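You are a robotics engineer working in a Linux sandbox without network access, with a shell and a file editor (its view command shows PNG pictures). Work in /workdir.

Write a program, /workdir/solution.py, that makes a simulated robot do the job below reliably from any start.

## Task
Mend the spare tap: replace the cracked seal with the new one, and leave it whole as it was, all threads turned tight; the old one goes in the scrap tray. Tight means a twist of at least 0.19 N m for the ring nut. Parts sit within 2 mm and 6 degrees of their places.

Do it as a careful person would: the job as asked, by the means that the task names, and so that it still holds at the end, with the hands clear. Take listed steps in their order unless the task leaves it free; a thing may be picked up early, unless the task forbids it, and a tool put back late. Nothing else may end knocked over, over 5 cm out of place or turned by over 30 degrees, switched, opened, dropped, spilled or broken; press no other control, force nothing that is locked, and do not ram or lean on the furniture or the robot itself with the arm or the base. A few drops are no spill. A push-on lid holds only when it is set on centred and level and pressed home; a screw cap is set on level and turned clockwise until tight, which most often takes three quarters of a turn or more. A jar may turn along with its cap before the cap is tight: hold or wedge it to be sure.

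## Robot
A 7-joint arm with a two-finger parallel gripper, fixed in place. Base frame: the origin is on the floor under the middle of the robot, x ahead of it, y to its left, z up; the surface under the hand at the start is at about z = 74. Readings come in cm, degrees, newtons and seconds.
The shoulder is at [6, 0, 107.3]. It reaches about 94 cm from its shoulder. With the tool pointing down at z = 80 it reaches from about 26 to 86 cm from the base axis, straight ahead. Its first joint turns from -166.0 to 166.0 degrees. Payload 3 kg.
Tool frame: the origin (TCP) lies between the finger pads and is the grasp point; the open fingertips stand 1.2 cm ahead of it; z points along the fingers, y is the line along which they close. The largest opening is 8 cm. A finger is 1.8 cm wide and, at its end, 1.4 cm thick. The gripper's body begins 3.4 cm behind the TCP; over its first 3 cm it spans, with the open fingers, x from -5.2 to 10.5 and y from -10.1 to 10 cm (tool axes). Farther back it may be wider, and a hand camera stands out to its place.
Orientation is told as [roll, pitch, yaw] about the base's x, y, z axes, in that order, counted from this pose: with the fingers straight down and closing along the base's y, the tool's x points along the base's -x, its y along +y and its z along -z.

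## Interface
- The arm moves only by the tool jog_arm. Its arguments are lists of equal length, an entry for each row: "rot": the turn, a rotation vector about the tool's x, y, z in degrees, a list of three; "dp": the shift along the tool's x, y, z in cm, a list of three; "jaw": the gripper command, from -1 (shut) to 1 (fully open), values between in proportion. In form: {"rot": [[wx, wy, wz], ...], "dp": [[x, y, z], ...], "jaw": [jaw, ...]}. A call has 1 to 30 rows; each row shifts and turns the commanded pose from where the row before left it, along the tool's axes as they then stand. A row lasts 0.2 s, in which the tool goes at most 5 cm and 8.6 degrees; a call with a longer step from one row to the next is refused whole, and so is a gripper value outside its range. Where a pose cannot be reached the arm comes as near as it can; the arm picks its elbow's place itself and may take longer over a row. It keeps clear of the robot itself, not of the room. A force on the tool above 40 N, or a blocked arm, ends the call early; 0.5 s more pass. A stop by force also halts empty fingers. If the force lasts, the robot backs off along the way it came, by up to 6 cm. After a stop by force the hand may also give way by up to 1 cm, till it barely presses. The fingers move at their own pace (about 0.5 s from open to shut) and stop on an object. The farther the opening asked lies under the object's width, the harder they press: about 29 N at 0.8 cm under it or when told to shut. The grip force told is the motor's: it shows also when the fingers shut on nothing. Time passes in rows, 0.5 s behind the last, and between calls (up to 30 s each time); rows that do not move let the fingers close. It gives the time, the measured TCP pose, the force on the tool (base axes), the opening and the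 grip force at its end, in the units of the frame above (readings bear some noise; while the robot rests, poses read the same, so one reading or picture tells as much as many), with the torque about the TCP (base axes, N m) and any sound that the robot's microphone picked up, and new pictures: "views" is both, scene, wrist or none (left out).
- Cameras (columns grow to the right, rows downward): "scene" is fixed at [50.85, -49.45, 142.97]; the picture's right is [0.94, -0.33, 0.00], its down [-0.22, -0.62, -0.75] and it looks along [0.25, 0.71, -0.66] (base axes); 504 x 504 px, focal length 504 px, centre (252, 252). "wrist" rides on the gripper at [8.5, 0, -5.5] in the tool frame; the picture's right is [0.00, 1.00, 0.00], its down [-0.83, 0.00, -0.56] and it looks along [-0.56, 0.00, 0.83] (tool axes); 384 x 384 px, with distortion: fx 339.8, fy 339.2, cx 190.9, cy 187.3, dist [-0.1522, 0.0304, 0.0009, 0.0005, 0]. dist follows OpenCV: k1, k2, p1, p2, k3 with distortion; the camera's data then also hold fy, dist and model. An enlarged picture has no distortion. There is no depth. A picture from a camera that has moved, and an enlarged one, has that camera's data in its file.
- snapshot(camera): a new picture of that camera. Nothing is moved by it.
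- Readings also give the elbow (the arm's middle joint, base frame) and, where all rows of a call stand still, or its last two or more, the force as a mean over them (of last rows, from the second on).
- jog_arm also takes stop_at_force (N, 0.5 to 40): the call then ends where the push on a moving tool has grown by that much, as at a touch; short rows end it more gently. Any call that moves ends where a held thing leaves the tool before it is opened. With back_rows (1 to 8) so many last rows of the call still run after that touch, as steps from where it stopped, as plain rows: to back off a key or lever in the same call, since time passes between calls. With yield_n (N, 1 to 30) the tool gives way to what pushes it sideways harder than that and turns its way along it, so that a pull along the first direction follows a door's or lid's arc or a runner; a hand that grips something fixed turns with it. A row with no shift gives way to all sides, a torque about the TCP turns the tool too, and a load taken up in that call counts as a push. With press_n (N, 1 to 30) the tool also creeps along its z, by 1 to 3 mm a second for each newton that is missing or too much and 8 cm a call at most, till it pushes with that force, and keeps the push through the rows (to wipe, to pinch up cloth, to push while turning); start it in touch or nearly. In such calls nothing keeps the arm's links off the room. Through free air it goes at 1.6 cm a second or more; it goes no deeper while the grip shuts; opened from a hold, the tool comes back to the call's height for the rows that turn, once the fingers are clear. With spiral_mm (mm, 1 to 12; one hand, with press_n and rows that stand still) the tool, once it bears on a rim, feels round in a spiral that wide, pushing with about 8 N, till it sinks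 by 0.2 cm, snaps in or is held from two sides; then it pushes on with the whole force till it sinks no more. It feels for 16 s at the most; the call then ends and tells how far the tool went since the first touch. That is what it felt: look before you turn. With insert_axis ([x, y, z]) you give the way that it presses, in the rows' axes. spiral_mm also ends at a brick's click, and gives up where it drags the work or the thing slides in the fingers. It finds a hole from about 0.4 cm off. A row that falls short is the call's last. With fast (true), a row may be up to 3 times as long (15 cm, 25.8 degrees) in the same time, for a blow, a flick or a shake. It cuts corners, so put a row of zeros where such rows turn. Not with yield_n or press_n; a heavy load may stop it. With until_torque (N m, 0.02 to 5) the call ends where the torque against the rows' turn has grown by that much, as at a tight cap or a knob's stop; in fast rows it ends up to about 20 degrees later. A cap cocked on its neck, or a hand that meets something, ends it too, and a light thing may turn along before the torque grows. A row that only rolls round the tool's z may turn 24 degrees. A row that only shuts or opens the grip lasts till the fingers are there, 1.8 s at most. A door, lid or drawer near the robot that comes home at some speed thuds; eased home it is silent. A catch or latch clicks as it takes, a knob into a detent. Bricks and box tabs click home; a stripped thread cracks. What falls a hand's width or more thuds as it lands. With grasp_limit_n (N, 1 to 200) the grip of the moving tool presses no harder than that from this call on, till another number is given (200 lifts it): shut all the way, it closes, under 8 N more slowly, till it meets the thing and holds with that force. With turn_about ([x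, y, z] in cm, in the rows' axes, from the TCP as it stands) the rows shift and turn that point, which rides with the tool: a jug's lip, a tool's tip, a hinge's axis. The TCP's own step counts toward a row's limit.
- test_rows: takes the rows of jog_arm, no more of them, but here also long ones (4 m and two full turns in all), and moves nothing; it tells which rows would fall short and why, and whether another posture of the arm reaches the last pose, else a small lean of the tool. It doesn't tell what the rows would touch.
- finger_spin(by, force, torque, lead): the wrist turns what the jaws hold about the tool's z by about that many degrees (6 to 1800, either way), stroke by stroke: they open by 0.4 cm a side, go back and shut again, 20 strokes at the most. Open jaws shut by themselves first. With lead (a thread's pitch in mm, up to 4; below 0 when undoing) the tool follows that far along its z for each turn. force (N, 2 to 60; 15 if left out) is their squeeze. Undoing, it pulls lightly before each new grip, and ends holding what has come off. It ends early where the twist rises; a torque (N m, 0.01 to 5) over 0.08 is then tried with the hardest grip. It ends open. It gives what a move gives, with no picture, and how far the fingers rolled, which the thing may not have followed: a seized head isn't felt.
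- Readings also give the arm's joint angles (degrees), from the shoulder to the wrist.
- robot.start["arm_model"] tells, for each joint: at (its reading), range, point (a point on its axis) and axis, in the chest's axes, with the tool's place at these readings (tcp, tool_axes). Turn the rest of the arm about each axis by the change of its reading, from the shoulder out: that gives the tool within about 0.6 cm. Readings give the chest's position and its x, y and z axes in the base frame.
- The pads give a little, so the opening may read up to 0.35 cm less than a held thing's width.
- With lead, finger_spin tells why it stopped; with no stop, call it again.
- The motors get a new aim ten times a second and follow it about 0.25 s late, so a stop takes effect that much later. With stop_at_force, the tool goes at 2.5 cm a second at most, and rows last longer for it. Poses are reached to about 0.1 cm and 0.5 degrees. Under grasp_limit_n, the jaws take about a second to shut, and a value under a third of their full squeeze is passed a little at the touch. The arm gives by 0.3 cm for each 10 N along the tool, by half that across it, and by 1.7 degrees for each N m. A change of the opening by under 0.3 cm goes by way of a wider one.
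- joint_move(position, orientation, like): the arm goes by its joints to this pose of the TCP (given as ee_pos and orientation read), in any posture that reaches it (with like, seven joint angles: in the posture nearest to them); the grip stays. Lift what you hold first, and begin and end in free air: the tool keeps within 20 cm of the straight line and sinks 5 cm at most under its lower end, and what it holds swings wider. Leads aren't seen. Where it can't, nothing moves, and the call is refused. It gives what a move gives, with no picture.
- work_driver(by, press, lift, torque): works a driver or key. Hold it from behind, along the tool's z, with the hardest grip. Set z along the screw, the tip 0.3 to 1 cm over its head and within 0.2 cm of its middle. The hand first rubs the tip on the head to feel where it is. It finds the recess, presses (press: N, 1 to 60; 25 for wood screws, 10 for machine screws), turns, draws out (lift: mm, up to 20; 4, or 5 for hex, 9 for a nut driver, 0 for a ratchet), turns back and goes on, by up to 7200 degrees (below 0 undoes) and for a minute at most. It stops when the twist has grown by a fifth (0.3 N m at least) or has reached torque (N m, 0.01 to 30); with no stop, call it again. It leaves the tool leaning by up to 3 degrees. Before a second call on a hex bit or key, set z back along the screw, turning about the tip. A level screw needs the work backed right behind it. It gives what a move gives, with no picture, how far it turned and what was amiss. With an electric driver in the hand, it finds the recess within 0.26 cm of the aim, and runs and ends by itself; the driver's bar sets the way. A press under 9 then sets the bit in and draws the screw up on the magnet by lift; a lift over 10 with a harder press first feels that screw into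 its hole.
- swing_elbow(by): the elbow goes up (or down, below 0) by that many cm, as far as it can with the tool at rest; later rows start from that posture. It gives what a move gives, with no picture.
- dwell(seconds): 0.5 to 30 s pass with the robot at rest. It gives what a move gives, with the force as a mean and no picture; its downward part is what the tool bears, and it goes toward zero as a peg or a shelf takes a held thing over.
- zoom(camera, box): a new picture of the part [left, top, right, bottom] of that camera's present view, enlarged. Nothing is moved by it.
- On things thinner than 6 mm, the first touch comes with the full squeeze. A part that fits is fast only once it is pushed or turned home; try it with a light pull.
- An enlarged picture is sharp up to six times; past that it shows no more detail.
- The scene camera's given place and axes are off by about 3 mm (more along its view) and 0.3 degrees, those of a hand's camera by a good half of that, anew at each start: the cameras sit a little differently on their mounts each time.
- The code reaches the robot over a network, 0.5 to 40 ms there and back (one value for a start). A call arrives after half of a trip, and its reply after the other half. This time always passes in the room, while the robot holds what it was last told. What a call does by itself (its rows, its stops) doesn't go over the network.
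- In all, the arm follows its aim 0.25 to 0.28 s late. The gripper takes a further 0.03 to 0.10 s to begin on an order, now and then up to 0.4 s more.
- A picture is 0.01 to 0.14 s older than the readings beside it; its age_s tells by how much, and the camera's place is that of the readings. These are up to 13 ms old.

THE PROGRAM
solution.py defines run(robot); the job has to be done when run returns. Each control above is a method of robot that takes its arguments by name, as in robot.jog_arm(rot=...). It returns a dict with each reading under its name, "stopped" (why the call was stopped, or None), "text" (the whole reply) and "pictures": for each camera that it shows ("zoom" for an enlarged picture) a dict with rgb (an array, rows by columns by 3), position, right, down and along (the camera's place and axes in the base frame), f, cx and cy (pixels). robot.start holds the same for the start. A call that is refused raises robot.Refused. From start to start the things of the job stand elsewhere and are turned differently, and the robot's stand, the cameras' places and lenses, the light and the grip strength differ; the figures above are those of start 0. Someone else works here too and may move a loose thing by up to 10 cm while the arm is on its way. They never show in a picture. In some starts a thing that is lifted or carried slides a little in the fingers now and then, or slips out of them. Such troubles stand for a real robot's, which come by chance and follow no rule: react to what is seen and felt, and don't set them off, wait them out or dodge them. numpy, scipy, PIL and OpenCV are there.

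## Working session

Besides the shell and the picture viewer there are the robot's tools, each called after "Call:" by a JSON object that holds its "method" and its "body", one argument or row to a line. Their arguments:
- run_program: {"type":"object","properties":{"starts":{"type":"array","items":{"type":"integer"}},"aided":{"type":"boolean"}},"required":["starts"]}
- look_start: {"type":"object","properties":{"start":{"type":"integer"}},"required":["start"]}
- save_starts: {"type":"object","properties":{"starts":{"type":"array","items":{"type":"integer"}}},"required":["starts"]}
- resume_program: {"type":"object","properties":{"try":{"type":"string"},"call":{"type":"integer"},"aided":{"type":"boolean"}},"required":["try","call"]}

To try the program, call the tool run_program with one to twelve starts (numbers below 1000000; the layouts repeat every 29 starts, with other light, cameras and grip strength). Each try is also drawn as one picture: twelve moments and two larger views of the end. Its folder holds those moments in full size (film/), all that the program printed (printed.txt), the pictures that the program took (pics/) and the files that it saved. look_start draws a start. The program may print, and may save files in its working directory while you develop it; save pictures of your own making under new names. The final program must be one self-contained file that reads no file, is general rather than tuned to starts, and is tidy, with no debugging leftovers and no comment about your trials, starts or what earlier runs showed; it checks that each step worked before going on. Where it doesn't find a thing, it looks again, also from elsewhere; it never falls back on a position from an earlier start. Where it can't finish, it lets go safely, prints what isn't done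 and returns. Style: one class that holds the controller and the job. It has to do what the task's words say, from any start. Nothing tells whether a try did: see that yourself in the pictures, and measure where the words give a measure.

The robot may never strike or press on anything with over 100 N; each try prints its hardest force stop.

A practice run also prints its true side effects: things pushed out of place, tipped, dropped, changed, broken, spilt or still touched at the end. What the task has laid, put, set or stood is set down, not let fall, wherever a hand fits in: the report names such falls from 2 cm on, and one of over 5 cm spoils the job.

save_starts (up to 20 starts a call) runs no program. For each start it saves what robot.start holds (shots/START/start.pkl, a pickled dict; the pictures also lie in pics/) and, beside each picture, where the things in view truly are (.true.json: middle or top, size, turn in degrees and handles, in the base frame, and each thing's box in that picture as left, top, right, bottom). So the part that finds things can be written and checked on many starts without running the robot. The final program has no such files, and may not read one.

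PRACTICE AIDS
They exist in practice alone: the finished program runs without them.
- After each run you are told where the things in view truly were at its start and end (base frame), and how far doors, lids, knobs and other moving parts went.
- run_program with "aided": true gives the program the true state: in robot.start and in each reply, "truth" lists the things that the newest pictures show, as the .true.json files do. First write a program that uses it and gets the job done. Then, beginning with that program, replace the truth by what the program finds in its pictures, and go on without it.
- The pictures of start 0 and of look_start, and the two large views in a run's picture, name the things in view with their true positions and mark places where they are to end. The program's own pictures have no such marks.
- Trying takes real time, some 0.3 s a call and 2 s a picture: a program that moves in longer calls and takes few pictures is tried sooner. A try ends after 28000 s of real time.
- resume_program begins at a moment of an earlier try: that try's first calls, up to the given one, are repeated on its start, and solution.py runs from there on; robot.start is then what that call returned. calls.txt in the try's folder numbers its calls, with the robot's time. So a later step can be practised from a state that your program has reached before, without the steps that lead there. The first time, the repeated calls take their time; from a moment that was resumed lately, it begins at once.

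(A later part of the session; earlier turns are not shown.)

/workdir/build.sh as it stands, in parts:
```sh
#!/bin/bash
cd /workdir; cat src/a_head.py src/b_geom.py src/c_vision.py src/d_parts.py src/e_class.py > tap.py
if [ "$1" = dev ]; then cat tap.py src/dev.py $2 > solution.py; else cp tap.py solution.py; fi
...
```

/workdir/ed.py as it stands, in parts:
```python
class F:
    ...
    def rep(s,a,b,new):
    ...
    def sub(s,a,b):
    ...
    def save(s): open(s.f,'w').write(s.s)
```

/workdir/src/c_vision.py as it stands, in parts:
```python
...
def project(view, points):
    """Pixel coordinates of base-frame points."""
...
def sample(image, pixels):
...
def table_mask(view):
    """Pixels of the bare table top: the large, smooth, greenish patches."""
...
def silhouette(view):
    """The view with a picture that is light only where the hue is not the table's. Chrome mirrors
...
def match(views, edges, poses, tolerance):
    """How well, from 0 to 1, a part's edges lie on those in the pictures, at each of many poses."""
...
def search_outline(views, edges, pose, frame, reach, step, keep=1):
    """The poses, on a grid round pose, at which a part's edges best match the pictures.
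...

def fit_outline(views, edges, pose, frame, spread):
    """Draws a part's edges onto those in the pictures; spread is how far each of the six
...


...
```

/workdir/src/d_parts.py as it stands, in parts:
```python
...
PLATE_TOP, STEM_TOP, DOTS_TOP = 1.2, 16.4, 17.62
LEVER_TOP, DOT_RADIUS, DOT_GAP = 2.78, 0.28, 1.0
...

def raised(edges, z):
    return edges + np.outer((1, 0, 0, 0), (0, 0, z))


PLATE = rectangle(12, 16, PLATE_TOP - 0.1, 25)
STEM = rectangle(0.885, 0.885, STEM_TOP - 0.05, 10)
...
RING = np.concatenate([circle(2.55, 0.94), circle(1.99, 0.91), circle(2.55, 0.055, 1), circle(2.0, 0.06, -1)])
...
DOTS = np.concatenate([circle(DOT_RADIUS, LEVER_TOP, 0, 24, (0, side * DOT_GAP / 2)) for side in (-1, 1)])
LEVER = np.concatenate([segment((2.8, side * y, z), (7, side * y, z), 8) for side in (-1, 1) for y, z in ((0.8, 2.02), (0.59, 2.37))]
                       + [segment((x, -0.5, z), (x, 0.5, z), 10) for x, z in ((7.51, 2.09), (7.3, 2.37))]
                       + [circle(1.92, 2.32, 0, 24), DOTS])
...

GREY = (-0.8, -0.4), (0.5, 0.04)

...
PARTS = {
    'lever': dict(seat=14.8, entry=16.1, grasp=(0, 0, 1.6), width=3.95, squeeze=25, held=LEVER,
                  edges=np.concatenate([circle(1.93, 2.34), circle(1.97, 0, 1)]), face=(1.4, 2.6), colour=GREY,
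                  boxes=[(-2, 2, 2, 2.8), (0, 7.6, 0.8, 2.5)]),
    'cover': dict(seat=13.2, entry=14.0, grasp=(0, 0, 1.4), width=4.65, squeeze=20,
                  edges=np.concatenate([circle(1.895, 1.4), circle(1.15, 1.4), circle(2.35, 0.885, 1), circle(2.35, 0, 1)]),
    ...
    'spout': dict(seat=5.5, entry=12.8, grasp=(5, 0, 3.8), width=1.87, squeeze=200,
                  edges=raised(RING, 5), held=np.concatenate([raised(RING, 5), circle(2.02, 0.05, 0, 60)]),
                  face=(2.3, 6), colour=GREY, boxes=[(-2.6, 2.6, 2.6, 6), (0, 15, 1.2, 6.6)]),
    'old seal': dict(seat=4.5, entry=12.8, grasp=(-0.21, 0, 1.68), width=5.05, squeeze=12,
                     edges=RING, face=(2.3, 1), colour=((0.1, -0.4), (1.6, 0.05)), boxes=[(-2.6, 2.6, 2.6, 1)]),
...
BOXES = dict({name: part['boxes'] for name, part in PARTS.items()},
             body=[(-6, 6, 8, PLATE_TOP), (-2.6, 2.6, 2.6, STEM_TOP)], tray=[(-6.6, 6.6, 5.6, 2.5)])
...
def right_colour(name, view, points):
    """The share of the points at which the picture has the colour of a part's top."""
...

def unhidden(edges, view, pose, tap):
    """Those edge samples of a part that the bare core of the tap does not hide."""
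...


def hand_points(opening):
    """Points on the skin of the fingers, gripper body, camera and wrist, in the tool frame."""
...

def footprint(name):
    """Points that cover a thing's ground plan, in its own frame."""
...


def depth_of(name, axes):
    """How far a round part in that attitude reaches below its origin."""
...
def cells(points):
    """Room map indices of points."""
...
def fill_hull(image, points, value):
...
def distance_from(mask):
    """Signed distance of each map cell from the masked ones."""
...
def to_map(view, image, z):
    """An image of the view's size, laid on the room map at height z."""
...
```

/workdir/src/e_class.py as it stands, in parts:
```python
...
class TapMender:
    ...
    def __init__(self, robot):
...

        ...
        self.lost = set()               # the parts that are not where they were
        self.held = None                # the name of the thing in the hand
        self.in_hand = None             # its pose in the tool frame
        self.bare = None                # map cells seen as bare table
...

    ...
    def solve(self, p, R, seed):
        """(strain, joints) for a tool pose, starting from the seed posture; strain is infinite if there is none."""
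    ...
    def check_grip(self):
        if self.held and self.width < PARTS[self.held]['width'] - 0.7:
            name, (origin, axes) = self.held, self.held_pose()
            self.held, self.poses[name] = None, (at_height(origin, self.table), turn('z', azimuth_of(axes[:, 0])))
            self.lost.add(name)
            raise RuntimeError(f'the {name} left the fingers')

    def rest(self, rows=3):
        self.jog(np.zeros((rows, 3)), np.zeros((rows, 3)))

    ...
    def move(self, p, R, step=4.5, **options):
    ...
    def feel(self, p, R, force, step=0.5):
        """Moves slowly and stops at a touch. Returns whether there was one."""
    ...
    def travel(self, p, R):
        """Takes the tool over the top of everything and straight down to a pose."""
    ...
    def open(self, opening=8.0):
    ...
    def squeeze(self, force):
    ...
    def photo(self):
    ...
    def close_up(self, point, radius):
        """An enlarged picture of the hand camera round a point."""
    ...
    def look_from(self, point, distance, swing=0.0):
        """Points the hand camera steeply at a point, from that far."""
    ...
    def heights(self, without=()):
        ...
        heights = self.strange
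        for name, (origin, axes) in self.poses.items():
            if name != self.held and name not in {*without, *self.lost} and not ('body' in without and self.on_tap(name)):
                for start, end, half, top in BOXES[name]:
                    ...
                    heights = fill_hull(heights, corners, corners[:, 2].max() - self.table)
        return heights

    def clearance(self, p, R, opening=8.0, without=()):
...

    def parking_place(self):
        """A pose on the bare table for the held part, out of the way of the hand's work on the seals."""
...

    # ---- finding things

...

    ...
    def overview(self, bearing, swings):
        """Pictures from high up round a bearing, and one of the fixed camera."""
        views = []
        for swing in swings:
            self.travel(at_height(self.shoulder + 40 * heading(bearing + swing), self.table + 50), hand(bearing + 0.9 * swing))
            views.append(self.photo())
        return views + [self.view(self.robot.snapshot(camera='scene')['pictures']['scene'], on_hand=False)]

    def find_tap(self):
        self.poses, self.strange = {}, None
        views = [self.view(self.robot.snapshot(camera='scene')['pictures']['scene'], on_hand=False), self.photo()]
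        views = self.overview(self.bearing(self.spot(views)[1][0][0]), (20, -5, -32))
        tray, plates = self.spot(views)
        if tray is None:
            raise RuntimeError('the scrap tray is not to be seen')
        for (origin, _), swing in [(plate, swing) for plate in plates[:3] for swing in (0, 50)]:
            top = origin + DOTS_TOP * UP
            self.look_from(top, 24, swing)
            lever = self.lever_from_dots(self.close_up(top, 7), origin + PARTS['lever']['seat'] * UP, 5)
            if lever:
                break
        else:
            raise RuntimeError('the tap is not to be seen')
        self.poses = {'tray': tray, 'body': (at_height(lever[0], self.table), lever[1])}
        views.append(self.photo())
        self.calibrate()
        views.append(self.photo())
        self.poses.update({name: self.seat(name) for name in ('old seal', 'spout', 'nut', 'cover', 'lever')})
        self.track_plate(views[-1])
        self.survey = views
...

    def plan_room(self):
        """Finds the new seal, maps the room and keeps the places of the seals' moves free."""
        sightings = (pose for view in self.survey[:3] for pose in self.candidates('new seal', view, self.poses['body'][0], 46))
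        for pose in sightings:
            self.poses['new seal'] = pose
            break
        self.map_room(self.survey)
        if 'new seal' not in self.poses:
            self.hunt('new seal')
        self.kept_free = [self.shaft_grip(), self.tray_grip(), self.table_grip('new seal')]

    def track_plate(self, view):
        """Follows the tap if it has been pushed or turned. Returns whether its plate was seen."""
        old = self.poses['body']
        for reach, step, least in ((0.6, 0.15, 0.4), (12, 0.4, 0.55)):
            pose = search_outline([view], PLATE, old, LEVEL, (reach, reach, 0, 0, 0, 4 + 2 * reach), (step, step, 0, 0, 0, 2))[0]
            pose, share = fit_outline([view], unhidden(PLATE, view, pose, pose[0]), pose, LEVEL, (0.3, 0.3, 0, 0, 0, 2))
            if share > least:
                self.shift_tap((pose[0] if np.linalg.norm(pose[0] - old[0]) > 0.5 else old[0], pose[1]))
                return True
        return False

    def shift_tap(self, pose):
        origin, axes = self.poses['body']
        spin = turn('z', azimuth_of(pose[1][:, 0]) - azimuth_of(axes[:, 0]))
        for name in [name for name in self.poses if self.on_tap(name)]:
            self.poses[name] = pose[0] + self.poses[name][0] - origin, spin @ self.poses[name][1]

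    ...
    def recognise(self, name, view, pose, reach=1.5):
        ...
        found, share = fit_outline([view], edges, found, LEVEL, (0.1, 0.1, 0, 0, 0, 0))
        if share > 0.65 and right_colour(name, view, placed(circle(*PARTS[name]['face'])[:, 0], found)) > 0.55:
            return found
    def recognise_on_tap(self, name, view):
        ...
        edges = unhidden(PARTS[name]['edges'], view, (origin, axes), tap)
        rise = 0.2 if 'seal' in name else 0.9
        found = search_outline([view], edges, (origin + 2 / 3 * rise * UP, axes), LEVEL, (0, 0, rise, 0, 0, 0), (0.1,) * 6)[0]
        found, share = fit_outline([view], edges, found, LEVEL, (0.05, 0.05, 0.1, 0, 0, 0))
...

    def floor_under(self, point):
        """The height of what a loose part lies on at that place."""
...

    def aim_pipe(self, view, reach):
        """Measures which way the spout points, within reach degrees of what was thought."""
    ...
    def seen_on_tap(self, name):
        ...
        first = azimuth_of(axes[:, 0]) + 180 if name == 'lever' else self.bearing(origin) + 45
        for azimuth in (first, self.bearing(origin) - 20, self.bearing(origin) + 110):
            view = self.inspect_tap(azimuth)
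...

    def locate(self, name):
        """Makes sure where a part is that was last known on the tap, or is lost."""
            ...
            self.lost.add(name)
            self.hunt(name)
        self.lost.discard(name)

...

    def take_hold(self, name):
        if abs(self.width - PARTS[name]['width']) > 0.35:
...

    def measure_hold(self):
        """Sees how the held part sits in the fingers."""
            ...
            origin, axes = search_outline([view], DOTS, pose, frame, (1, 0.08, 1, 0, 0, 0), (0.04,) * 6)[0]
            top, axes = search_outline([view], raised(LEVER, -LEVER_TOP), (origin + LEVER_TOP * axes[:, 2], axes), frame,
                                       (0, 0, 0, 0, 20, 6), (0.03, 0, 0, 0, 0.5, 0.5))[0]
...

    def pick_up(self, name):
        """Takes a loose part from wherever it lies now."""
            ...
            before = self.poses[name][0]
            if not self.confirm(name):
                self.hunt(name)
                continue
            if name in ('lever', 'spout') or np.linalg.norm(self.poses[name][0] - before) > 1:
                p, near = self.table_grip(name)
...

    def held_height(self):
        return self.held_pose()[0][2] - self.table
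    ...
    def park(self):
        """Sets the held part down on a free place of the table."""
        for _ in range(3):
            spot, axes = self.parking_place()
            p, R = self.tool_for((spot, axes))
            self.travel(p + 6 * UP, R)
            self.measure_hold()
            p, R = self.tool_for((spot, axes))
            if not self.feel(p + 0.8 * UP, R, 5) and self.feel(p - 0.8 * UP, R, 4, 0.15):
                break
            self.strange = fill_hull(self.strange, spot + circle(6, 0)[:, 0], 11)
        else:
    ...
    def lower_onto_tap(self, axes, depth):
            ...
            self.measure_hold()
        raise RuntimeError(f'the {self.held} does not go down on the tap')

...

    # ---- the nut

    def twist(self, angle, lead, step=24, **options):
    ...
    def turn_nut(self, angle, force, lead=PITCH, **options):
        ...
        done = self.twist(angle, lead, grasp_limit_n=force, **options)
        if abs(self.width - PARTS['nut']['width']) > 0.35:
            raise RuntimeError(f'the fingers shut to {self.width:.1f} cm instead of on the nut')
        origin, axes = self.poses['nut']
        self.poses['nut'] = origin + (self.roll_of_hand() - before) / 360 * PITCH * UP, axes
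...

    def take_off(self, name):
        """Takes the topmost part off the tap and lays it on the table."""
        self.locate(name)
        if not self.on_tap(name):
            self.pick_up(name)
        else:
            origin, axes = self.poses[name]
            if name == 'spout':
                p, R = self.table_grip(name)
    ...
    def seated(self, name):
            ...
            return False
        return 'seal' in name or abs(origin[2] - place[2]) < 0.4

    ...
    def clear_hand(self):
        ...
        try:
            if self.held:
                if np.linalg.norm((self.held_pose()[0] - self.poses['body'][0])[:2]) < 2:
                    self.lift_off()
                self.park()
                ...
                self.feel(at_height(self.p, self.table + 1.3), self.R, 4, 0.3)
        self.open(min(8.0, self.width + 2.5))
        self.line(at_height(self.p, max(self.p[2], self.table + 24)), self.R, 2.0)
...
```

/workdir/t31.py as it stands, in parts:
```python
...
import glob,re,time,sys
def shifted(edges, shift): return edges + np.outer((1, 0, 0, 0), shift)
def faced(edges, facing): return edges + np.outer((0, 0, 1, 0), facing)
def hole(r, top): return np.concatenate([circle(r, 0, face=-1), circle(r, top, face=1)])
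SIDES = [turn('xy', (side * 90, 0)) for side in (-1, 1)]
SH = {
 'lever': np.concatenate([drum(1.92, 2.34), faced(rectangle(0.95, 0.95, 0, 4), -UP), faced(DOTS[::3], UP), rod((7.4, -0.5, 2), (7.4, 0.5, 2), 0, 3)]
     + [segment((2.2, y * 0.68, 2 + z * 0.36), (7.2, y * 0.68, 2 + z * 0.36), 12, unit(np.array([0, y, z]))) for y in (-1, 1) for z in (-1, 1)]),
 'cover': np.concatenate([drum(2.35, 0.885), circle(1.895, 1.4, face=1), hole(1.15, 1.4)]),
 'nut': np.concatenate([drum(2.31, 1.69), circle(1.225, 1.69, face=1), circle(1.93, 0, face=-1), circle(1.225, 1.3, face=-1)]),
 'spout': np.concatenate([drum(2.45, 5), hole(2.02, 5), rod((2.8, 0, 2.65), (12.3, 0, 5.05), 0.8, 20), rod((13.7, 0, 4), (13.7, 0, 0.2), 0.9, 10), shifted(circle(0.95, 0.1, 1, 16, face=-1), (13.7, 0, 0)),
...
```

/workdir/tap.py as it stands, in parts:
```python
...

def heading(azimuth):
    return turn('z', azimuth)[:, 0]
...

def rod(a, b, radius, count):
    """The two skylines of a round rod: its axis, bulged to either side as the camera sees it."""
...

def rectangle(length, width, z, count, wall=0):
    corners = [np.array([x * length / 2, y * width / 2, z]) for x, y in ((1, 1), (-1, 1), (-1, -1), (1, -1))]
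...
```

```bash
cd /workdir && kill -- -6170 2>/dev/null; cat > tmp/e1.py <<'E'
from ed import F
g=F('b_geom.py')
g.sub('''def heading(''','''def turn_about(axis, degrees):
    return Rotation.from_rotvec(degrees * np.asarray(axis), degrees=True).as_matrix()


def heading(''')
g.sub('''def rod(''','''def shifted(edges, shift):
    return edges + np.outer((1, 0, 0, 0), shift)


def faced(edges, facing):
    return edges + np.outer((0, 0, 1, 0), facing)


def rod(''')
g.sub('''def rectangle(''','''def bore(radius, top):
    return np.concatenate([circle(radius, 0, face=-1), circle(radius, top, face=1)])


def rectangle(''').save()

F('c_vision.py').sub('''def fit_outline(''','''def polish(views, edges, pose, spread):
    """Climbs from a pose to the best match nearby; spread is how far each coordinate may be off.
    Returns the score and the pose."""
    trials = np.r_[np.zeros((1, 6)), np.random.default_rng(0).normal(size=(50 * np.count_nonzero(spread), 6)) * spread]
    for shrink in 0.75 ** np.arange(9):
        poses = displaced(pose, LEVEL, trials * shrink)
        scores = match(views, edges, poses, max(0.1, 0.5 * shrink))
        pose = poses[0][scores.argmax()], poses[1][scores.argmax()]
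    return scores.max(), pose


def fit_outline(''').save()

d=F('d_parts.py')
d.rep("def raised(","PLATE = rect","")
d.s=d.s.replace("raised(RING, 5)","shifted(RING, 5 * UP)").replace("N / cm\n\n\n","N / cm\n\n")
d.sub('''GREY = (-0.8''','''# Edges of the parts that hold however they lie, and the attitudes in which they come to rest.
SHAPES = {
    'lever': np.concatenate([drum(1.92, 2.34), faced(rectangle(0.95, 0.95, 0, 4), -UP), faced(DOTS[::3], UP),
                             segment((7.4, -0.5, 2), (7.4, 0.5, 2), 6)]
                            + [segment((2.2, 0.68 * y, 2 + 0.36 * z), (7.2, 0.68 * y, 2 + 0.36 * z), 12, (0, 0.7 * y, 0.7 * z))
                               for y in (-1, 1) for z in (-1, 1)]),
    'cover': np.concatenate([drum(2.35, 0.885), circle(1.895, 1.4, face=1), bore(1.15, 1.4)]),
    'nut': np.concatenate([drum(2.31, 1.69), circle(1.225, 1.69, face=1), circle(1.93, 0, face=-1), circle(1.225, 1.3, face=-1)]),
    'spout': np.concatenate([drum(2.45, 5), bore(2.02, 5), rod((2.8, 0, 2.65), (12.3, 0, 5.05), 0.72, 32),
                             rod((13.7, 0, 4), (13.7, 0, 0.2), 0.85, 10), circle(0.95, 0.1, 1, 16, (13.7, 0), -1)]),
    'glide ring': RING, 'old seal': RING, 'new seal': RING,
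}
RESTS = {'lever': [(0, 0), (180, 0), (90, 9), (-90, 9)], 'spout': [(0, 0), (90, 6), (-90, 6)],
         'cover': [(0, 0), (180, 0), (90, 0)], 'nut': [(0, 0), (180, 0), (90, 0)]}

# How a fallen part is stood up. point: where it is gripped, in its own frame and in the tool's; axis: the
# tool's axis that it is turned about; leans: the hand's, back and then ahead; free: the lean it is let go at.
RIGHTING = {
    'lever': dict(point=((0, 0, 1.2), (0, 0, 0.3)), width=3.95, axis='y', leans=(30, 75), free=30),
    'lever on its side': dict(point=((0, 0, 1.39), (0, 0, 2)), width=2.7, axis='x', leans=(0, 48), free=50),
    'cover': dict(point=((0, 0, 0.45), (0.3, 0, 0.65)), width=4.65, axis='y', leans=(33, 58), free=30),
    'nut': dict(point=((0, 0, 0.85), (0.3, 0, 0.65)), width=4.65, axis='y', leans=(33, 58), free=30),
    'spout': dict(point=((5, 0, 3.25), (0, 0, 0.5)), width=1.87, axis='x', leans=(20, 40), free=8),
}

GREY = (-0.8''')
d.sub('''    'old seal': dict(seat''','''    'glide ring': dict(grasp=(0, 0, 1.4), width=5.05, squeeze=12,
                       edges=RING, face=(2.3, 1), colour=GREY, boxes=[(-2.6, 2.6, 2.6, 1)]),
    'old seal': dict(seat''')
d.sub('''def unhidden(''','''def size_of(name):
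    return np.ptp(SHAPES[name][:, 0, 0])


def best_match(name, views, starts, reach, least):
    """The pose of a part, if it is seen, from some guesses at its attitude and the place of its
    middle. reach is how far that may be off, across and up. It is taken to lie askew only if it must be."""
    shape, size = SHAPES[name], size_of(name)
    middle, step = (shape[:, 0].min(axis=0) + shape[:, 0].max(axis=0)) / 2 * (reach[1] == 0), 0.2 + size / 45
    views, fits = views + [silhouette(view) for view in views], []
    for place, axes in starts:
        edges = shifted(shape, -middle)
        pose = place - min(edges[:, 0] @ axes[2]) * UP, axes
        edges = edges[(edges[:, 2] @ axes[2] > 0.05) | ~edges[:, 2].any(axis=1)]
        spin = (size > 6 or abs(axes[2, 2]) < 0.5) * 150 * step / size
        pose = search_outline(views if reach[1] else views[::len(views) // 2], edges[::3], pose, LEVEL,
                              (reach[0], reach[0], reach[1], 0, 0, spin and 180), (step, step, step, 0, 0, spin))[0]
        fits.append((*polish(views, edges, pose, (step, step, reach[1] and step, 0, 0, spin)), edges, spin))
    if max(fit[0] for fit in fits) < least + 0.08:
        fits += [(score - 0.05, pose) for score, pose in
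                 (polish(views, edges, pose, (step, step, 0.5, 45 / size, 45 / size, spin)) for _, pose, edges, spin in fits)]
    score, (place, axes) = max(fits, key=lambda fit: fit[0])[:2]
    pose = place - axes @ middle, axes
    if score > least and (size > 6 or abs(axes[2, 2]) < 0.5 or right_colour(name, views[0], face_of(name, pose)) > 0.4):
        return pose


def face_of(name, pose):
    return placed(circle(*PARTS[name]['face'])[:, 0], pose)


def rolling(name, pose, axis, angle):
    """The poses that a part goes through as it is tipped over its lowest edge on a floor at height 0."""
    hull, (origin, axes), poses = SHAPES[name][:, 0], pose, []
    count = int(np.ceil(max(angle, 0) / 8))
    for _ in range(count + 1):
        origin = at_height(origin, -min(hull @ axes[2]))
        poses.append((origin, axes))
        edge, step = min(placed(hull, (origin, axes)), key=lambda point: point[2]), turn_about(axis, angle / max(count, 1))
        origin, axes = edge + step @ (origin - edge), step @ axes
    return poses


def unhidden(''')
d.sub('''def footprint(''','''def hand_depth(R, opening):
    """How far the hand reaches below the TCP."""
    return -min(hand_points(opening) @ R[2])


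def corners_of(name, pose, margin=0.0):
    """The corners of each of a thing's boxes."""
    return [placed([(x, y, z) for x in (start - margin, end + margin) for y in (-half - margin, half + margin) for z in (0, top)], pose)
            for start, end, half, top in BOXES[name]]


def footprint(''')
d.save()

e=F('e_class.py')
e.sub('''        self.held = None                # the name of the thing in the hand
''','''        self.dressed = True             # whether the glide ring is known to lie squarely on the spout
        self.held = None                # the name of the thing in the hand
        self.grip = None                # the opening that it is held at
''')
e.sub("self.width < PARTS[self.held]['width'] - 0.7","self.width < self.grip - 0.7")
e.sub('''            self.lost.add(name)
            raise RuntimeError(f'the {name} left''','''            self.lose(name)
            raise RuntimeError(f'the {name} left''')
e.sub('''    def rest(self''','''    def lose(self, name):
        self.lost.add(name)
        self.dressed &= name != 'spout'

    def rest(self''')
e.rep("        for name, (origin, axes) in self.poses.items():\n            if name != self.held","        return heights",'''        for name, pose in self.poses.items():
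            if name != self.held and name not in {*without, *self.lost} and not ('body' in without and self.on_tap(name)):
                for corners in corners_of(name, pose):
                    heights = fill_hull(heights, corners, corners[:, 2].max() - self.table)
''')
e.rep("    def parking_place(","    # ---- finding things",'''    def roomy_place(self, options):
        """Of some (cost, ground plan, tool poses) for the held part, all told from a spot on the table, the
        index of the best and a bare spot for it, out of the way of the hand's work on the seals."""
        taken = self.heights()
        for p, R in self.kept_free:
            skin = hand_points(8) @ R.T + p
            taken = fill_hull(taken, skin[skin[:, 2] < self.table + BOXES[self.held][-1][3] + 2], 1)
        free = distance_from((taken > 0) | ~self.bare)
        offsets = np.array([(x, y, 0) for x in range(-44, 45, 2) for y in range(-44, 45, 2)])
        spots, choices = self.poses['body'][0] + offsets, []
        reach = np.linalg.norm((spots - self.shoulder)[:, :2], axis=1)
        remote = np.linalg.norm(offsets, axis=1) / 15 + np.maximum(abs(reach - 57) - 11, 0) / 4
        for option, (cost, plan, tools) in enumerate(options):
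            room = free[cells(spots[:, None] + plan)].min(axis=1)
            gap = np.min([self.clearance(spots + p, R) for p, R in tools], axis=0)
            merit = np.minimum(room, 4) + np.minimum(gap, 4) - remote - cost
            for index in np.argsort(-merit)[:4]:
                strain = max(self.solve(spots[index] + p, R, self.joints)[0] for p, R in tools)
                if room[index] > 1 and strain < np.inf:
                    choices.append((merit[index] - 2 * strain, option, spots[index]))
        if not choices:
            raise RuntimeError(f'there is no room to lay the {self.held} down')
        return max(choices, key=lambda choice: choice[0])[1:]

    def parking_place(self):
        """A pose on the table for the held part. A seal in a nearly level hand is set on its edge."""
        slant = np.degrees(np.arccos(-self.in_hand[1][2, 2]))
        attitude, swings = turn('y', 45 - slant) if slant > 50 else LEVEL, range(-60, 61, 20)
        azimuth = azimuth_of(self.held_pose()[1][:, 0])
        poses = [(depth_of(self.held, attitude) * UP, turn('z', azimuth + swing) @ attitude) for swing in swings]
        option, spot = self.roomy_place([(abs(swing) / 80, placed(footprint(self.held), pose), [self.tool_for(pose)])
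                                         for swing, pose in zip(swings, poses)])
        return spot + poses[option][0], poses[option][1]

''')
e.rep("    def plan_room(","    def track_plate(",'''    def plan_room(self):
        """Finds the new seal, maps the room and keeps the places of the seals' moves free."""
        tap, tray = self.poses['body'][0], self.poses['tray'][0]
        views = self.survey[:3]
        for centre, swing in ((tray, 20), (tap, -30), (2 * tray - tap, 20), (None, 0)):
            pose = next(filter(None, map(self.spot_new_seal, views)), None)
            if pose:
                break
            if centre is None:
                raise RuntimeError('the new seal is not to be seen')
            self.look_from(centre, 48, swing)
            views = [self.photo()]
            self.survey += views
        self.poses['new seal'] = pose
        self.map_room(self.survey)
        self.kept_free = [self.shaft_grip(), self.tray_grip(), self.table_grip('new seal')]

    def spot_new_seal(self, view):
        """The rough pose of the blue ring on the table, in a wide view; or None."""
        table = table_mask(view)
        for pose in search_outline([view], RING[::3], (self.poses['body'][0], LEVEL), LEVEL, (46, 46, 0, 0, 0, 0), (0.46,) * 6, 6):
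            pose = search_outline([view], RING, pose, LEVEL, (0.5, 0.5, 0, 0, 0, 0), (0.1,) * 6)[0]
            lying = sample(table, project(view, pose[0] + circle(5, 0)[:, 0])).mean() > 0.3
            if lying and right_colour('new seal', view, face_of('new seal', pose)) > 0.35:
                return pose

''')
e.sub("right_colour(name, view, placed(circle(*PARTS[name]['face'])[:, 0], found)) > 0.55","right_colour(name, view, face_of(name, found)) > 0.55")
e.sub("        rise = 0.2 if 'seal' in name else 0.9\n","        rise = 0.9 if name in ('nut', 'cover') else 0.2\n")
e.rep("    def floor_under(","    def aim_pipe(",'''    def new_things(self, view):
        """Places in a wide view where the table was bare and is so no more, with no known thing in the way."""
        covered, skin = np.uint8(~table_mask(view)), hand_points(self.width)[:16]
        known = [box for name, pose in self.poses.items() if name not in self.lost for box in corners_of(name, pose, 0.8)]
        for corners in known + [placed(skin[side * skin[:, 1] > 0], (self.p, self.R)) for side in (-1, 1)]:
            cv2.fillConvexPoly(covered, cv2.convexHull(project(view, corners).astype(np.int32)), 0)
        fresh = (to_map(view, covered, self.table + 1) > 0.5) & (distance_from(~self.bare) > 1)
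        count, labels = cv2.connectedComponents(cv2.morphologyEx(np.uint8(fresh), cv2.MORPH_OPEN, np.ones((3, 3))))
        blobs = [GRID[np.argwhere(labels == label)] for label in range(1, count)]
        return [at_height(cv2.minAreaRect(np.float32(blob))[0], self.table) for blob in blobs if 6 < len(blob) * CELL ** 2 < 200]

    def examine(self, name, spot, reach):
        """Whether a lost part is seen lying, in any attitude, within reach of a spot."""
        views = []
        for swing in (0, 80):
            self.look_from(spot, 28, swing)
            views.append(self.close_up(spot + UP, size_of(name) / 2 + reach))
        pose = best_match(name, views, [(spot, turn('xy', rest)) for rest in RESTS.get(name, [(0, 0)])], (reach, 0), 0.35)
        if pose:
            self.poses[name] = pose
            self.lost.discard(name)
        return bool(pose)

    def hunt(self, name):
        """Looks for a part that is not where it was: round that place, on the tap's plate and in the tray, then farther off."""
        self.lose(name)
        last, tap, tray = (at_height(self.poses[thing][0], self.table) for thing in (name, 'body', 'tray'))
        tried = []
        for aside in (None, 0, 120, 240, 60, 180, 300):
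            centre = last if aside is None else last + 28 * heading(self.bearing(last) + 90 + aside)
            if self.strange[cells(centre)] > 0 or not 35 < np.linalg.norm(centre[:2]) < 92:
                continue
            self.look_from(centre, 48, 20)
            for spot in sorted(self.new_things(self.photo()), key=lambda spot: np.linalg.norm(spot - last))[:3]:
                if np.linalg.norm(spot[:2]) < 92 and all(np.linalg.norm(spot - other) > 3 for other in tried):
                    tried.append(spot)
                    if self.examine(name, spot, 4):
                        return
            if aside is None and (self.examine(name, tray + 0.4 * UP, 5) or self.examine(name, tap + PLATE_TOP * UP, 7)):
                return
        raise RuntimeError(f'the {name} is not to be seen')

''')
e.rep("        for azimuth in (first,","    def locate(",'''        views = []
        for azimuth in (first, self.bearing(origin) - 20, self.bearing(origin) + 110):
            view = self.inspect_tap(azimuth)
            if 'seal' in name:
                view = self.close_up(self.seat(name)[0] + UP, 4.5)
            found = self.recognise_on_tap(name, view)
            if found:
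                self.poses[name] = found
                if name == 'spout':
                    self.dressed = True
                    self.aim_pipe(self.photo(), 180)
                return True
            views.append(self.photo())
        return self.caught_on_tap(name, views[1:])

    def caught_on_tap(self, name, views):
        """Whether a part hangs on the tap at any height, maybe askew."""
        low, (origin, axes) = PARTS[name]['seat'], self.poses['body']
        half = (PARTS[name]['entry'] + 0.6 - low) / 2
        found = best_match(name, views, [(origin + (low + half) * UP, axes)], (0 if size_of(name) > 6 else 0.9, half), 0.35)
        if found and np.linalg.norm((found[0] - origin)[:2]) < 1.5:
            self.poses[name] = found
            self.dressed &= name != 'spout'
            return True
        return False

''')
e.sub('''            self.lost.add(name)
            self.hunt(name)
        self.lost.discard(name)''','''            self.hunt(name)
        self.lost.discard(name)''')
e.rep("    def take_hold(","    def measure_hold(",'''    def check_width(self, name, width):
        self.grip = self.width
        if abs(self.width - width) > 0.35:
            raise RuntimeError(f'the fingers shut to {self.width:.1f} cm instead of on the {name}')

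    def take_hold(self, name):
        self.check_width(name, PARTS[name]['width'])
        origin, axes = self.poses[name]
        if name not in ('lever', 'spout'):
            axes = turn('z', azimuth_of(self.R[:, 1]) - 90)
        self.held, self.in_hand = name, (self.R.T @ (origin - self.p) * (1, 0, 1), self.R.T @ axes)

''')
e.sub("raised(LEVER, -LEVER_TOP)","shifted(LEVER, -LEVER_TOP * UP)")
e.rep("    def pick_up(","    def held_height(",'''    def pick_up(self, name, dress=True):
        """Takes a loose part from wherever it lies now, after setting it right if need be."""
        hunted = False
        for _ in range(12):
            if name in self.lost:
                self.hunt(name)
                hunted = True
            elif lean_of(self.poses[name][1]) > 30:
                self.stand_up(name)
            elif name == 'spout' and dress and not self.dressed:
                self.dress_spout()
            elif self.reach_for(name, hunted):
                return
        raise RuntimeError(f'the {name} could not be picked up')

    def reach_for(self, name, hunted):
        """Looks at an upright part from over its grip and takes it. Returns whether it was there;
        one just found by a hunt may lie too askew to be known from that one view."""
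        p, R = self.table_grip(name)
        self.open(self.opening(name))
        self.travel(p + (8 if self.clearance(p + 8 * UP, R) > 1.5 else 18) * UP, R)
        before = self.poses[name][0]
        if (name != 'spout' or self.dressed) and not self.confirm(name) and not hunted:
            self.lose(name)
            return False
        if name in ('lever', 'spout') or np.linalg.norm(self.poses[name][0] - before) > 1:
            p, near = self.table_grip(name)
            if angle_between(near, R) > 25:
                return False
            R = near
        else:
            p = p + self.poses[name][0] - before
        self.grasp(name, p, R, (name,))
        return True

''')
e.rep("            self.measure_hold()\n            p, R = self.tool_for((spot, axes))","            self.strange = fill",'''            doubt = 2 if self.held == 'spout' and not self.dressed else 0.8
            if doubt < 1:
                self.measure_hold()
            p, R = self.tool_for((spot, axes))
            if not self.feel(p + doubt * UP, R, 5) and self.feel(p - doubt * UP, R, 4, 0.15):
                break
''')
e.sub('''        if not self.confirm(name):
            self.hunt(name)

    def lower_onto''','''        if doubt > 1 or not self.confirm(name):
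            self.hunt(name)

    def lower_onto''')
e.sub('''        raise RuntimeError(f'the {self.held} does not go down on the tap')''','''        self.dressed &= self.held != 'spout'
        raise RuntimeError(f'the {self.held} does not go down on the tap')''')
e.sub('''    # ---- the nut
''','''    # ---- setting fallen parts right

    def grasp_fallen(self, name, way):
        """Takes a fallen part with the hand leaned back. Returns the level axis that it is to be
        turned about and how far the hand leans."""
        origin, axes = self.poses[name]
        if abs(axes[2, 2]) < 0.7:
            bearings = [azimuth_of(-axes[:, 2])]
        else:
            bearings = [azimuth_of(axes[:, 0])] if name == 'lever' else self.bearing(origin) + np.arange(-120, 121, 30)
        point, opening, choices = placed(way['point'][0], (origin, axes)), way['width'] + 1.9, []
        for bearing in bearings:
            axis = heading(bearing + (90 if abs(axes[2, 2]) > 0.7 else 90))
            for square in [bearing] if way['axis'] == 'y' else [bearing - 90, bearing + 90]:
                for share in (1, 0.6, 0):
                    R = turn_about(axis, -share * way['leans'][0]) @ hand(square)
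                    p = point - R @ way['point'][1]
                    p -= R[:, 2] * max(0, self.table + 0.2 + hand_depth(R, opening) - p[2])
                    choices.append((2.5 * (1 - share), p, R, axis, share * way['leans'][0]))
        p, R, axis, lean = self.roomiest(choices, opening, (name,))
        self.open(opening)
        self.travel(p - 6 * R[:, 2], R)
        if self.feel(p, R, 6) and np.linalg.norm(self.p - p) > 0.3:
            raise RuntimeError(f'the hand met something on its way down to the {name}')
        self.lose(name)
        self.squeeze(25)
        self.check_width(name, way['width'])
        self.held = name
        self.in_hand = self.R.T @ (origin - point) + self.R.T @ (point - self.p) * (1, 0, 1), self.R.T @ axes
        return axis, lean

    def stand_up(self, name):
        """Turns a fallen part upright: as far as it can by the hand's own lean, and the rest
        by tipping it over its edge on the table while it pivots between the pads."""
        needed = lean_of(self.poses[name][1])
        way = RIGHTING['lever on its side' if name == 'lever' and needed < 135 else name]
        axis, back = self.grasp_fallen(name, way)
        ahead = min(way['leans'][1], max(needed - back - way['free'], 48 * (way['free'] > 45)))
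        pivot, turned = placed(way['point'][0], self.in_hand), turn_about(axis, back + ahead)
        poses = rolling(name, (np.zeros(3), turned @ self.held_pose()[1]), axis, needed - back - ahead - way['free'])
        path = []
        for pose, lean in zip(poses, np.linspace(ahead, min(ahead, way['free'] + 15), len(poses))):
            R = turn_about(axis, back + lean) @ self.R
            p = placed(way['point'][0], pose) - R @ pivot
            path.append((at_height(p, max(p[2] - 0.15, hand_depth(R, self.width) + 0.2)), R))
        plan = np.concatenate([placed(footprint(name), pose) for pose in (poses[0], poses[-1])])
        spins = [turn('z', swing) for swing in range(-180, 180, 30)]
        option, spot = self.roomy_place([(angle_between(spin, LEVEL) / 120, plan @ spin.T, [(spin @ p, spin @ R) for p, R in (path[0], path[-1])])
                                         for spin in spins])
        (p, R), *rest = [(spot + spins[option] @ p, spins[option] @ R) for p, R in path]
        self.travel(p + 3 * UP, R)
        self.feel(p, R, 3, 0.2)
        self.squeeze(3)
        for p, R in rest:
            self.move(p, R, 1.0, spin=4)
        self.poses[name] = at_height(spot, self.table), LEVEL
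        self.open(way['width'] + 1.9)
        self.move(self.p - 4 * self.R[:, 2], self.R, 1.0)

    def square_glide_ring(self):
        """Shuts the fingers round the top of the standing spout from several sides, which centres the
        glide ring on it. Returns whether the ring, which is the wider of the two, is there."""
        origin, axes = self.poses['spout']
        azimuth = self.bearing(origin) + 45 + wrap(2 * (azimuth_of(axes[:, 0]) - self.bearing(origin) - 45)) / 2
        p, widths = origin + 5.1 * UP, []
        self.open()
        self.travel(p + 6 * UP, hand(azimuth + 45))
        if self.feel(p, self.R, 5) and self.p[2] > p[2] + 0.3:
            raise RuntimeError('the hand met something on its way down to the spout')
        for swing in (45, -45, 0, 45, -45):
            self.move(p, hand(azimuth + swing))
            self.squeeze(15)
            widths.append(self.width)
            self.open()
        self.poses['spout'] = at_height(self.p, origin[2]), axes
        self.move(p + 8 * UP, self.R, 2.2)
        return np.median(widths) > PARTS['glide ring']['width'] - 0.1

    def dress_spout(self):
        """Sees to it that the glide ring lies squarely on the spout, which stands on the table."""
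        origin, axes = self.poses['spout']
        gap = min(self.clearance(origin + 5 * UP, hand(swing), without=('spout',)) for swing in range(0, 360, 45))
        if gap < 1 or lean_of(axes) > 3 or origin[2] > self.table + 0.3:
            self.pick_up('spout', dress=False)
            self.park()
        elif self.square_glide_ring():
            self.dressed = True
        else:
            self.poses.setdefault('glide ring', self.poses['spout'])
            self.lost.add('glide ring')
            self.pick_up('glide ring')
            p, R = self.tool_for((self.poses['spout'][0] + 5 * UP, turn('z', self.bearing(origin) + 45)))
            self.travel(p + 3 * UP, R)
            self.measure_hold()
            p, R = self.tool_for((self.poses['spout'][0] + 5 * UP, turn('z', self.bearing(origin) + 45)))
            self.move(p + UP, R)
            if not self.feel(p - 0.6 * UP, R, 3, 0.15):
                raise RuntimeError('the spout is not felt under the glide ring')
            del self.poses[self.release(7)]

    # ---- the nut
''')
e.sub('''        if abs(self.width - PARTS['nut']['width']) > 0.35:
            raise RuntimeError(f'the fingers shut to {self.width:.1f} cm instead of on the nut')
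''','''        self.check_width('nut', PARTS['nut']['width'])
''')
e.rep("    def take_off(","        for _ in range(3):\n            p, R = self.tray_grip()",'''    def fetch(self, name):
        """Takes a part in hand: off the tap, where it is the topmost, or from wherever else it is."""
        if not self.on_tap(name):
            return self.pick_up(name)
        origin, axes = self.poses[name]
        if 'seal' in name:
            if self.seated(name):
                self.poses[name] = self.seat(name)
            p, R = self.shaft_grip()
            p = p + self.poses[name][0] - self.seat(name)[0]
            self.open()
            self.travel(p + 16 * UP, R)
        elif name == 'spout':
            p, R = self.table_grip(name)
            self.travel(p + 13 * UP, R)
        elif name == 'lever':
            p, R = placed(PARTS[name]['grasp'], (origin, axes)), hand(azimuth_of(axes[:, 0]) + 180)
            self.travel(at_height(p, self.p[2]), R)
        else:
            p, R = origin + PARTS[name]['grasp'], hand(azimuth_of(self.R[:, 1]) - 90)
        self.grasp(name, p, R, ('body',))
        if name == 'nut':
            self.unscrew_nut()
        self.lift_off()

    def take_off(self, name):
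        """Takes the topmost part off the tap and lays it on the table."""
        self.locate(name)
        self.fetch(name)
        self.park()

    def scrap_old_seal(self):
        name = 'old seal'
        self.locate(name)
        if self.in_tray(name):
            return
        self.fetch(name)
''')
e.sub('''        self.locate(name)
        if not self.on_tap(name):
            self.inspect_tap()
''','''        self.locate(name)
        if self.on_tap(name) and not self.seated(name):
            self.take_off(name)
        if not self.on_tap(name):
            self.inspect_tap()
''')
e.sub('''        return 'seal' in name or abs(origin[2] - place[2]) < 0.4''','''        return abs(origin[2] - place[2]) < 0.45 and (name != 'spout' or self.dressed)''')
e.rep("        try:\n            if self.held:\n                if np.linalg","        self.open(min(8.0",'''        try:
            if self.held and self.held not in self.lost:
                if np.linalg.norm((self.held_pose()[0] - self.poses['body'][0])[:2]) < 2:
                    self.lift_off()
                self.park()
        except RuntimeError as trouble:
            print(f'While emptying the hand: {trouble}')
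        if self.held:
            self.lose(self.held)
            self.poses[self.held], self.held = self.held_pose(), None
            self.feel(at_height(self.p, self.table + hand_depth(self.R, 8) + 0.2), self.R, 4, 0.3)
''')
e.save()
E
PYTHONPATH=. python3 tmp/e1.py && ./build.sh && wc -l tap.py
```

```text
1697 tap.py
```

```bash
cd /workdir && ls && wc -l src/* && cat build.sh && cat src/a_head.py src/b_geom.py
```

```text
base.py
build.sh
dims.py
ed.py
kin.py
lay.py
lg.sh
m.py
mk.sh
mont.py
pics
runs
shots
solution.py
src
src_v1
start0
sv.py
t1.py
t10.py
t11.py
t12.py
t13.py
t14.py
t15.py
t16.py
t17.py
t18.py
t19.py
t2.py
t20.py
t21.py
t22.py
t23.py
t24.py
t3.py
t30.py
t31.py
t32.py
t33.py
t4.py
t5.py
t6.py
t7.py
t8.py
t9.py
tap.py
tmp
vis.py
    4 src/a0.py
   23 src/a_head.py
  102 src/b_geom.py
  161 src/c_vision.py
  242 src/d_parts.py
  115 src/dev.py
 1169 src/e_class.py
 1816 total
#!/bin/bash
cd /workdir; cat src/a_head.py src/b_geom.py src/c_vision.py src/d_parts.py src/e_class.py > tap.py
if [ "$1" = dev ]; then cat tap.py src/dev.py $2 > solution.py; else cp tap.py solution.py; fi
python3 -m pyflakes tap.py 2>/dev/null; python3 -c "import ast;ast.parse(open('/workdir/solution.py').read())"
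"""Mends the spare tap: strips it down to the cracked seal, swaps the seal and builds it up again.

Lengths are in cm, angles in degrees. A pose is a pair (origin, axes) in the base frame; a part's
origin is the middle of its underside and its x runs along its handle or pipe.
"""
from functools import partial

import cv2
import numpy as np
from scipy.optimize import least_squares
from scipy.spatial.transform import Rotation

UP = np.array([0.0, 0.0, 1.0])
LEVEL = np.eye(3)
TOOL_DOWN = np.diag([-1.0, 1.0, -1.0])
CAMERA = np.array([8.5, 0.0, -5.5])             # the hand camera's place in the tool frame
SIGHT = np.array([-0.5627, 0.0, 0.8266])        # and the way it looks
TABLE_GUESS = 74.0
CELL = 0.5                                      # of the room map
GRID = np.arange(-100, 110, CELL)
ATTEMPTS = 4                                    # at each step of the job


# ---------------------------------------------------------------- geometry

def turn(axis, degrees):
    return Rotation.from_euler(axis, degrees, degrees=True).as_matrix()


def turn_about(axis, degrees):
    return Rotation.from_rotvec(degrees * np.asarray(axis), degrees=True).as_matrix()


def heading(azimuth):
    return turn('z', azimuth)[:, 0]


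def azimuth_of(vector):
    return np.degrees(np.arctan2(vector[1], vector[0]))


def wrap(degrees):
    return (degrees + 180) % 360 - 180


def angle_between(a, b):
    return np.degrees(Rotation.from_matrix(a.T @ b).magnitude())


def lean_of(axes):
    """How far a part's own z is from upright, in degrees."""
    return np.degrees(np.arccos(np.clip(axes[2, 2], -1, 1)))


def at_height(point, z):
    return np.array([point[0], point[1], z], float)


def hand(azimuth, tilt=0.0):
    """Tool axes: fingers down, leaned by tilt toward azimuth, the camera on the other side."""
    return turn('z', azimuth) @ turn('y', -tilt) @ TOOL_DOWN


def side_hand(azimuth, tilt):
    """Tool axes: fingers leaned by tilt toward azimuth, the camera on top."""
    return hand(azimuth + 180, -tilt)


def displaced(pose, frame, change):
    """A pose (origin, axes) shifted by change[:3] and turned by change[3:] along frame's axes."""
    spin = Rotation.from_rotvec(change[..., 3:] @ frame.T, degrees=True).as_matrix()
    return pose[0] + change[..., :3] @ frame.T, spin @ pose[1]


def placed(points, pose):
    return np.asarray(points) @ pose[1].T + pose[0]


def unit(vectors):
    return vectors / (np.linalg.norm(vectors, axis=-1, keepdims=True) + 1e-9)


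def circle(radius, z, wall=0, count=40, centre=(0, 0), face=0):
    """Edge samples (point, tangent, facing, bulge). An edge of an outer (1) or inner (-1) wall,
    or of an upper (1) or lower (-1) face, shows only where that faces the camera."""
    a = np.linspace(0, 2 * np.pi, count, endpoint=False)
    out = np.c_[np.cos(a), np.sin(a), 0 * a]
    return np.stack([out * radius + [*centre, z], np.cross(UP, out), unit(out * wall + face * UP), 0 * out], axis=1)


def segment(a, b, count, facing=(0, 0, 0), bulge=0):
    a, b = np.array(a, float), np.array(b, float)
    points = a + np.outer((np.arange(count) + 0.5) / count, b - a)
    return np.stack([points, 0 * points + unit(b - a), 0 * points + facing, 0 * points + bulge], axis=1)


def shifted(edges, shift):
    return edges + np.outer((1, 0, 0, 0), shift)


def faced(edges, facing):
    return edges + np.outer((0, 0, 1, 0), facing)


def rod(a, b, radius, count):
    """The two skylines of a round rod: its axis, bulged to either side as the camera sees it."""
    return np.concatenate([segment(a, b, count, bulge=side * radius) for side in (-1, 1)])


def drum(radius, top):
    """The rims and skylines of a cylinder."""
    return np.concatenate([circle(radius, 0, 1, face=-1), circle(radius, top, 1, face=1),
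                           rod((0, 0, 0), (0, 0, top), 0.93 * radius, round(2 * top))])


def bore(radius, top):
    return np.concatenate([circle(radius, 0, face=-1), circle(radius, top, face=1)])


def rectangle(length, width, z, count, wall=0):
    corners = [np.array([x * length / 2, y * width / 2, z]) for x, y in ((1, 1), (-1, 1), (-1, -1), (1, -1))]
    return np.concatenate([segment(a, b, count, wall * np.cross(b - a, UP) / np.linalg.norm(b - a))
                           for a, b in zip(corners, corners[1:] + corners[:1])])
```

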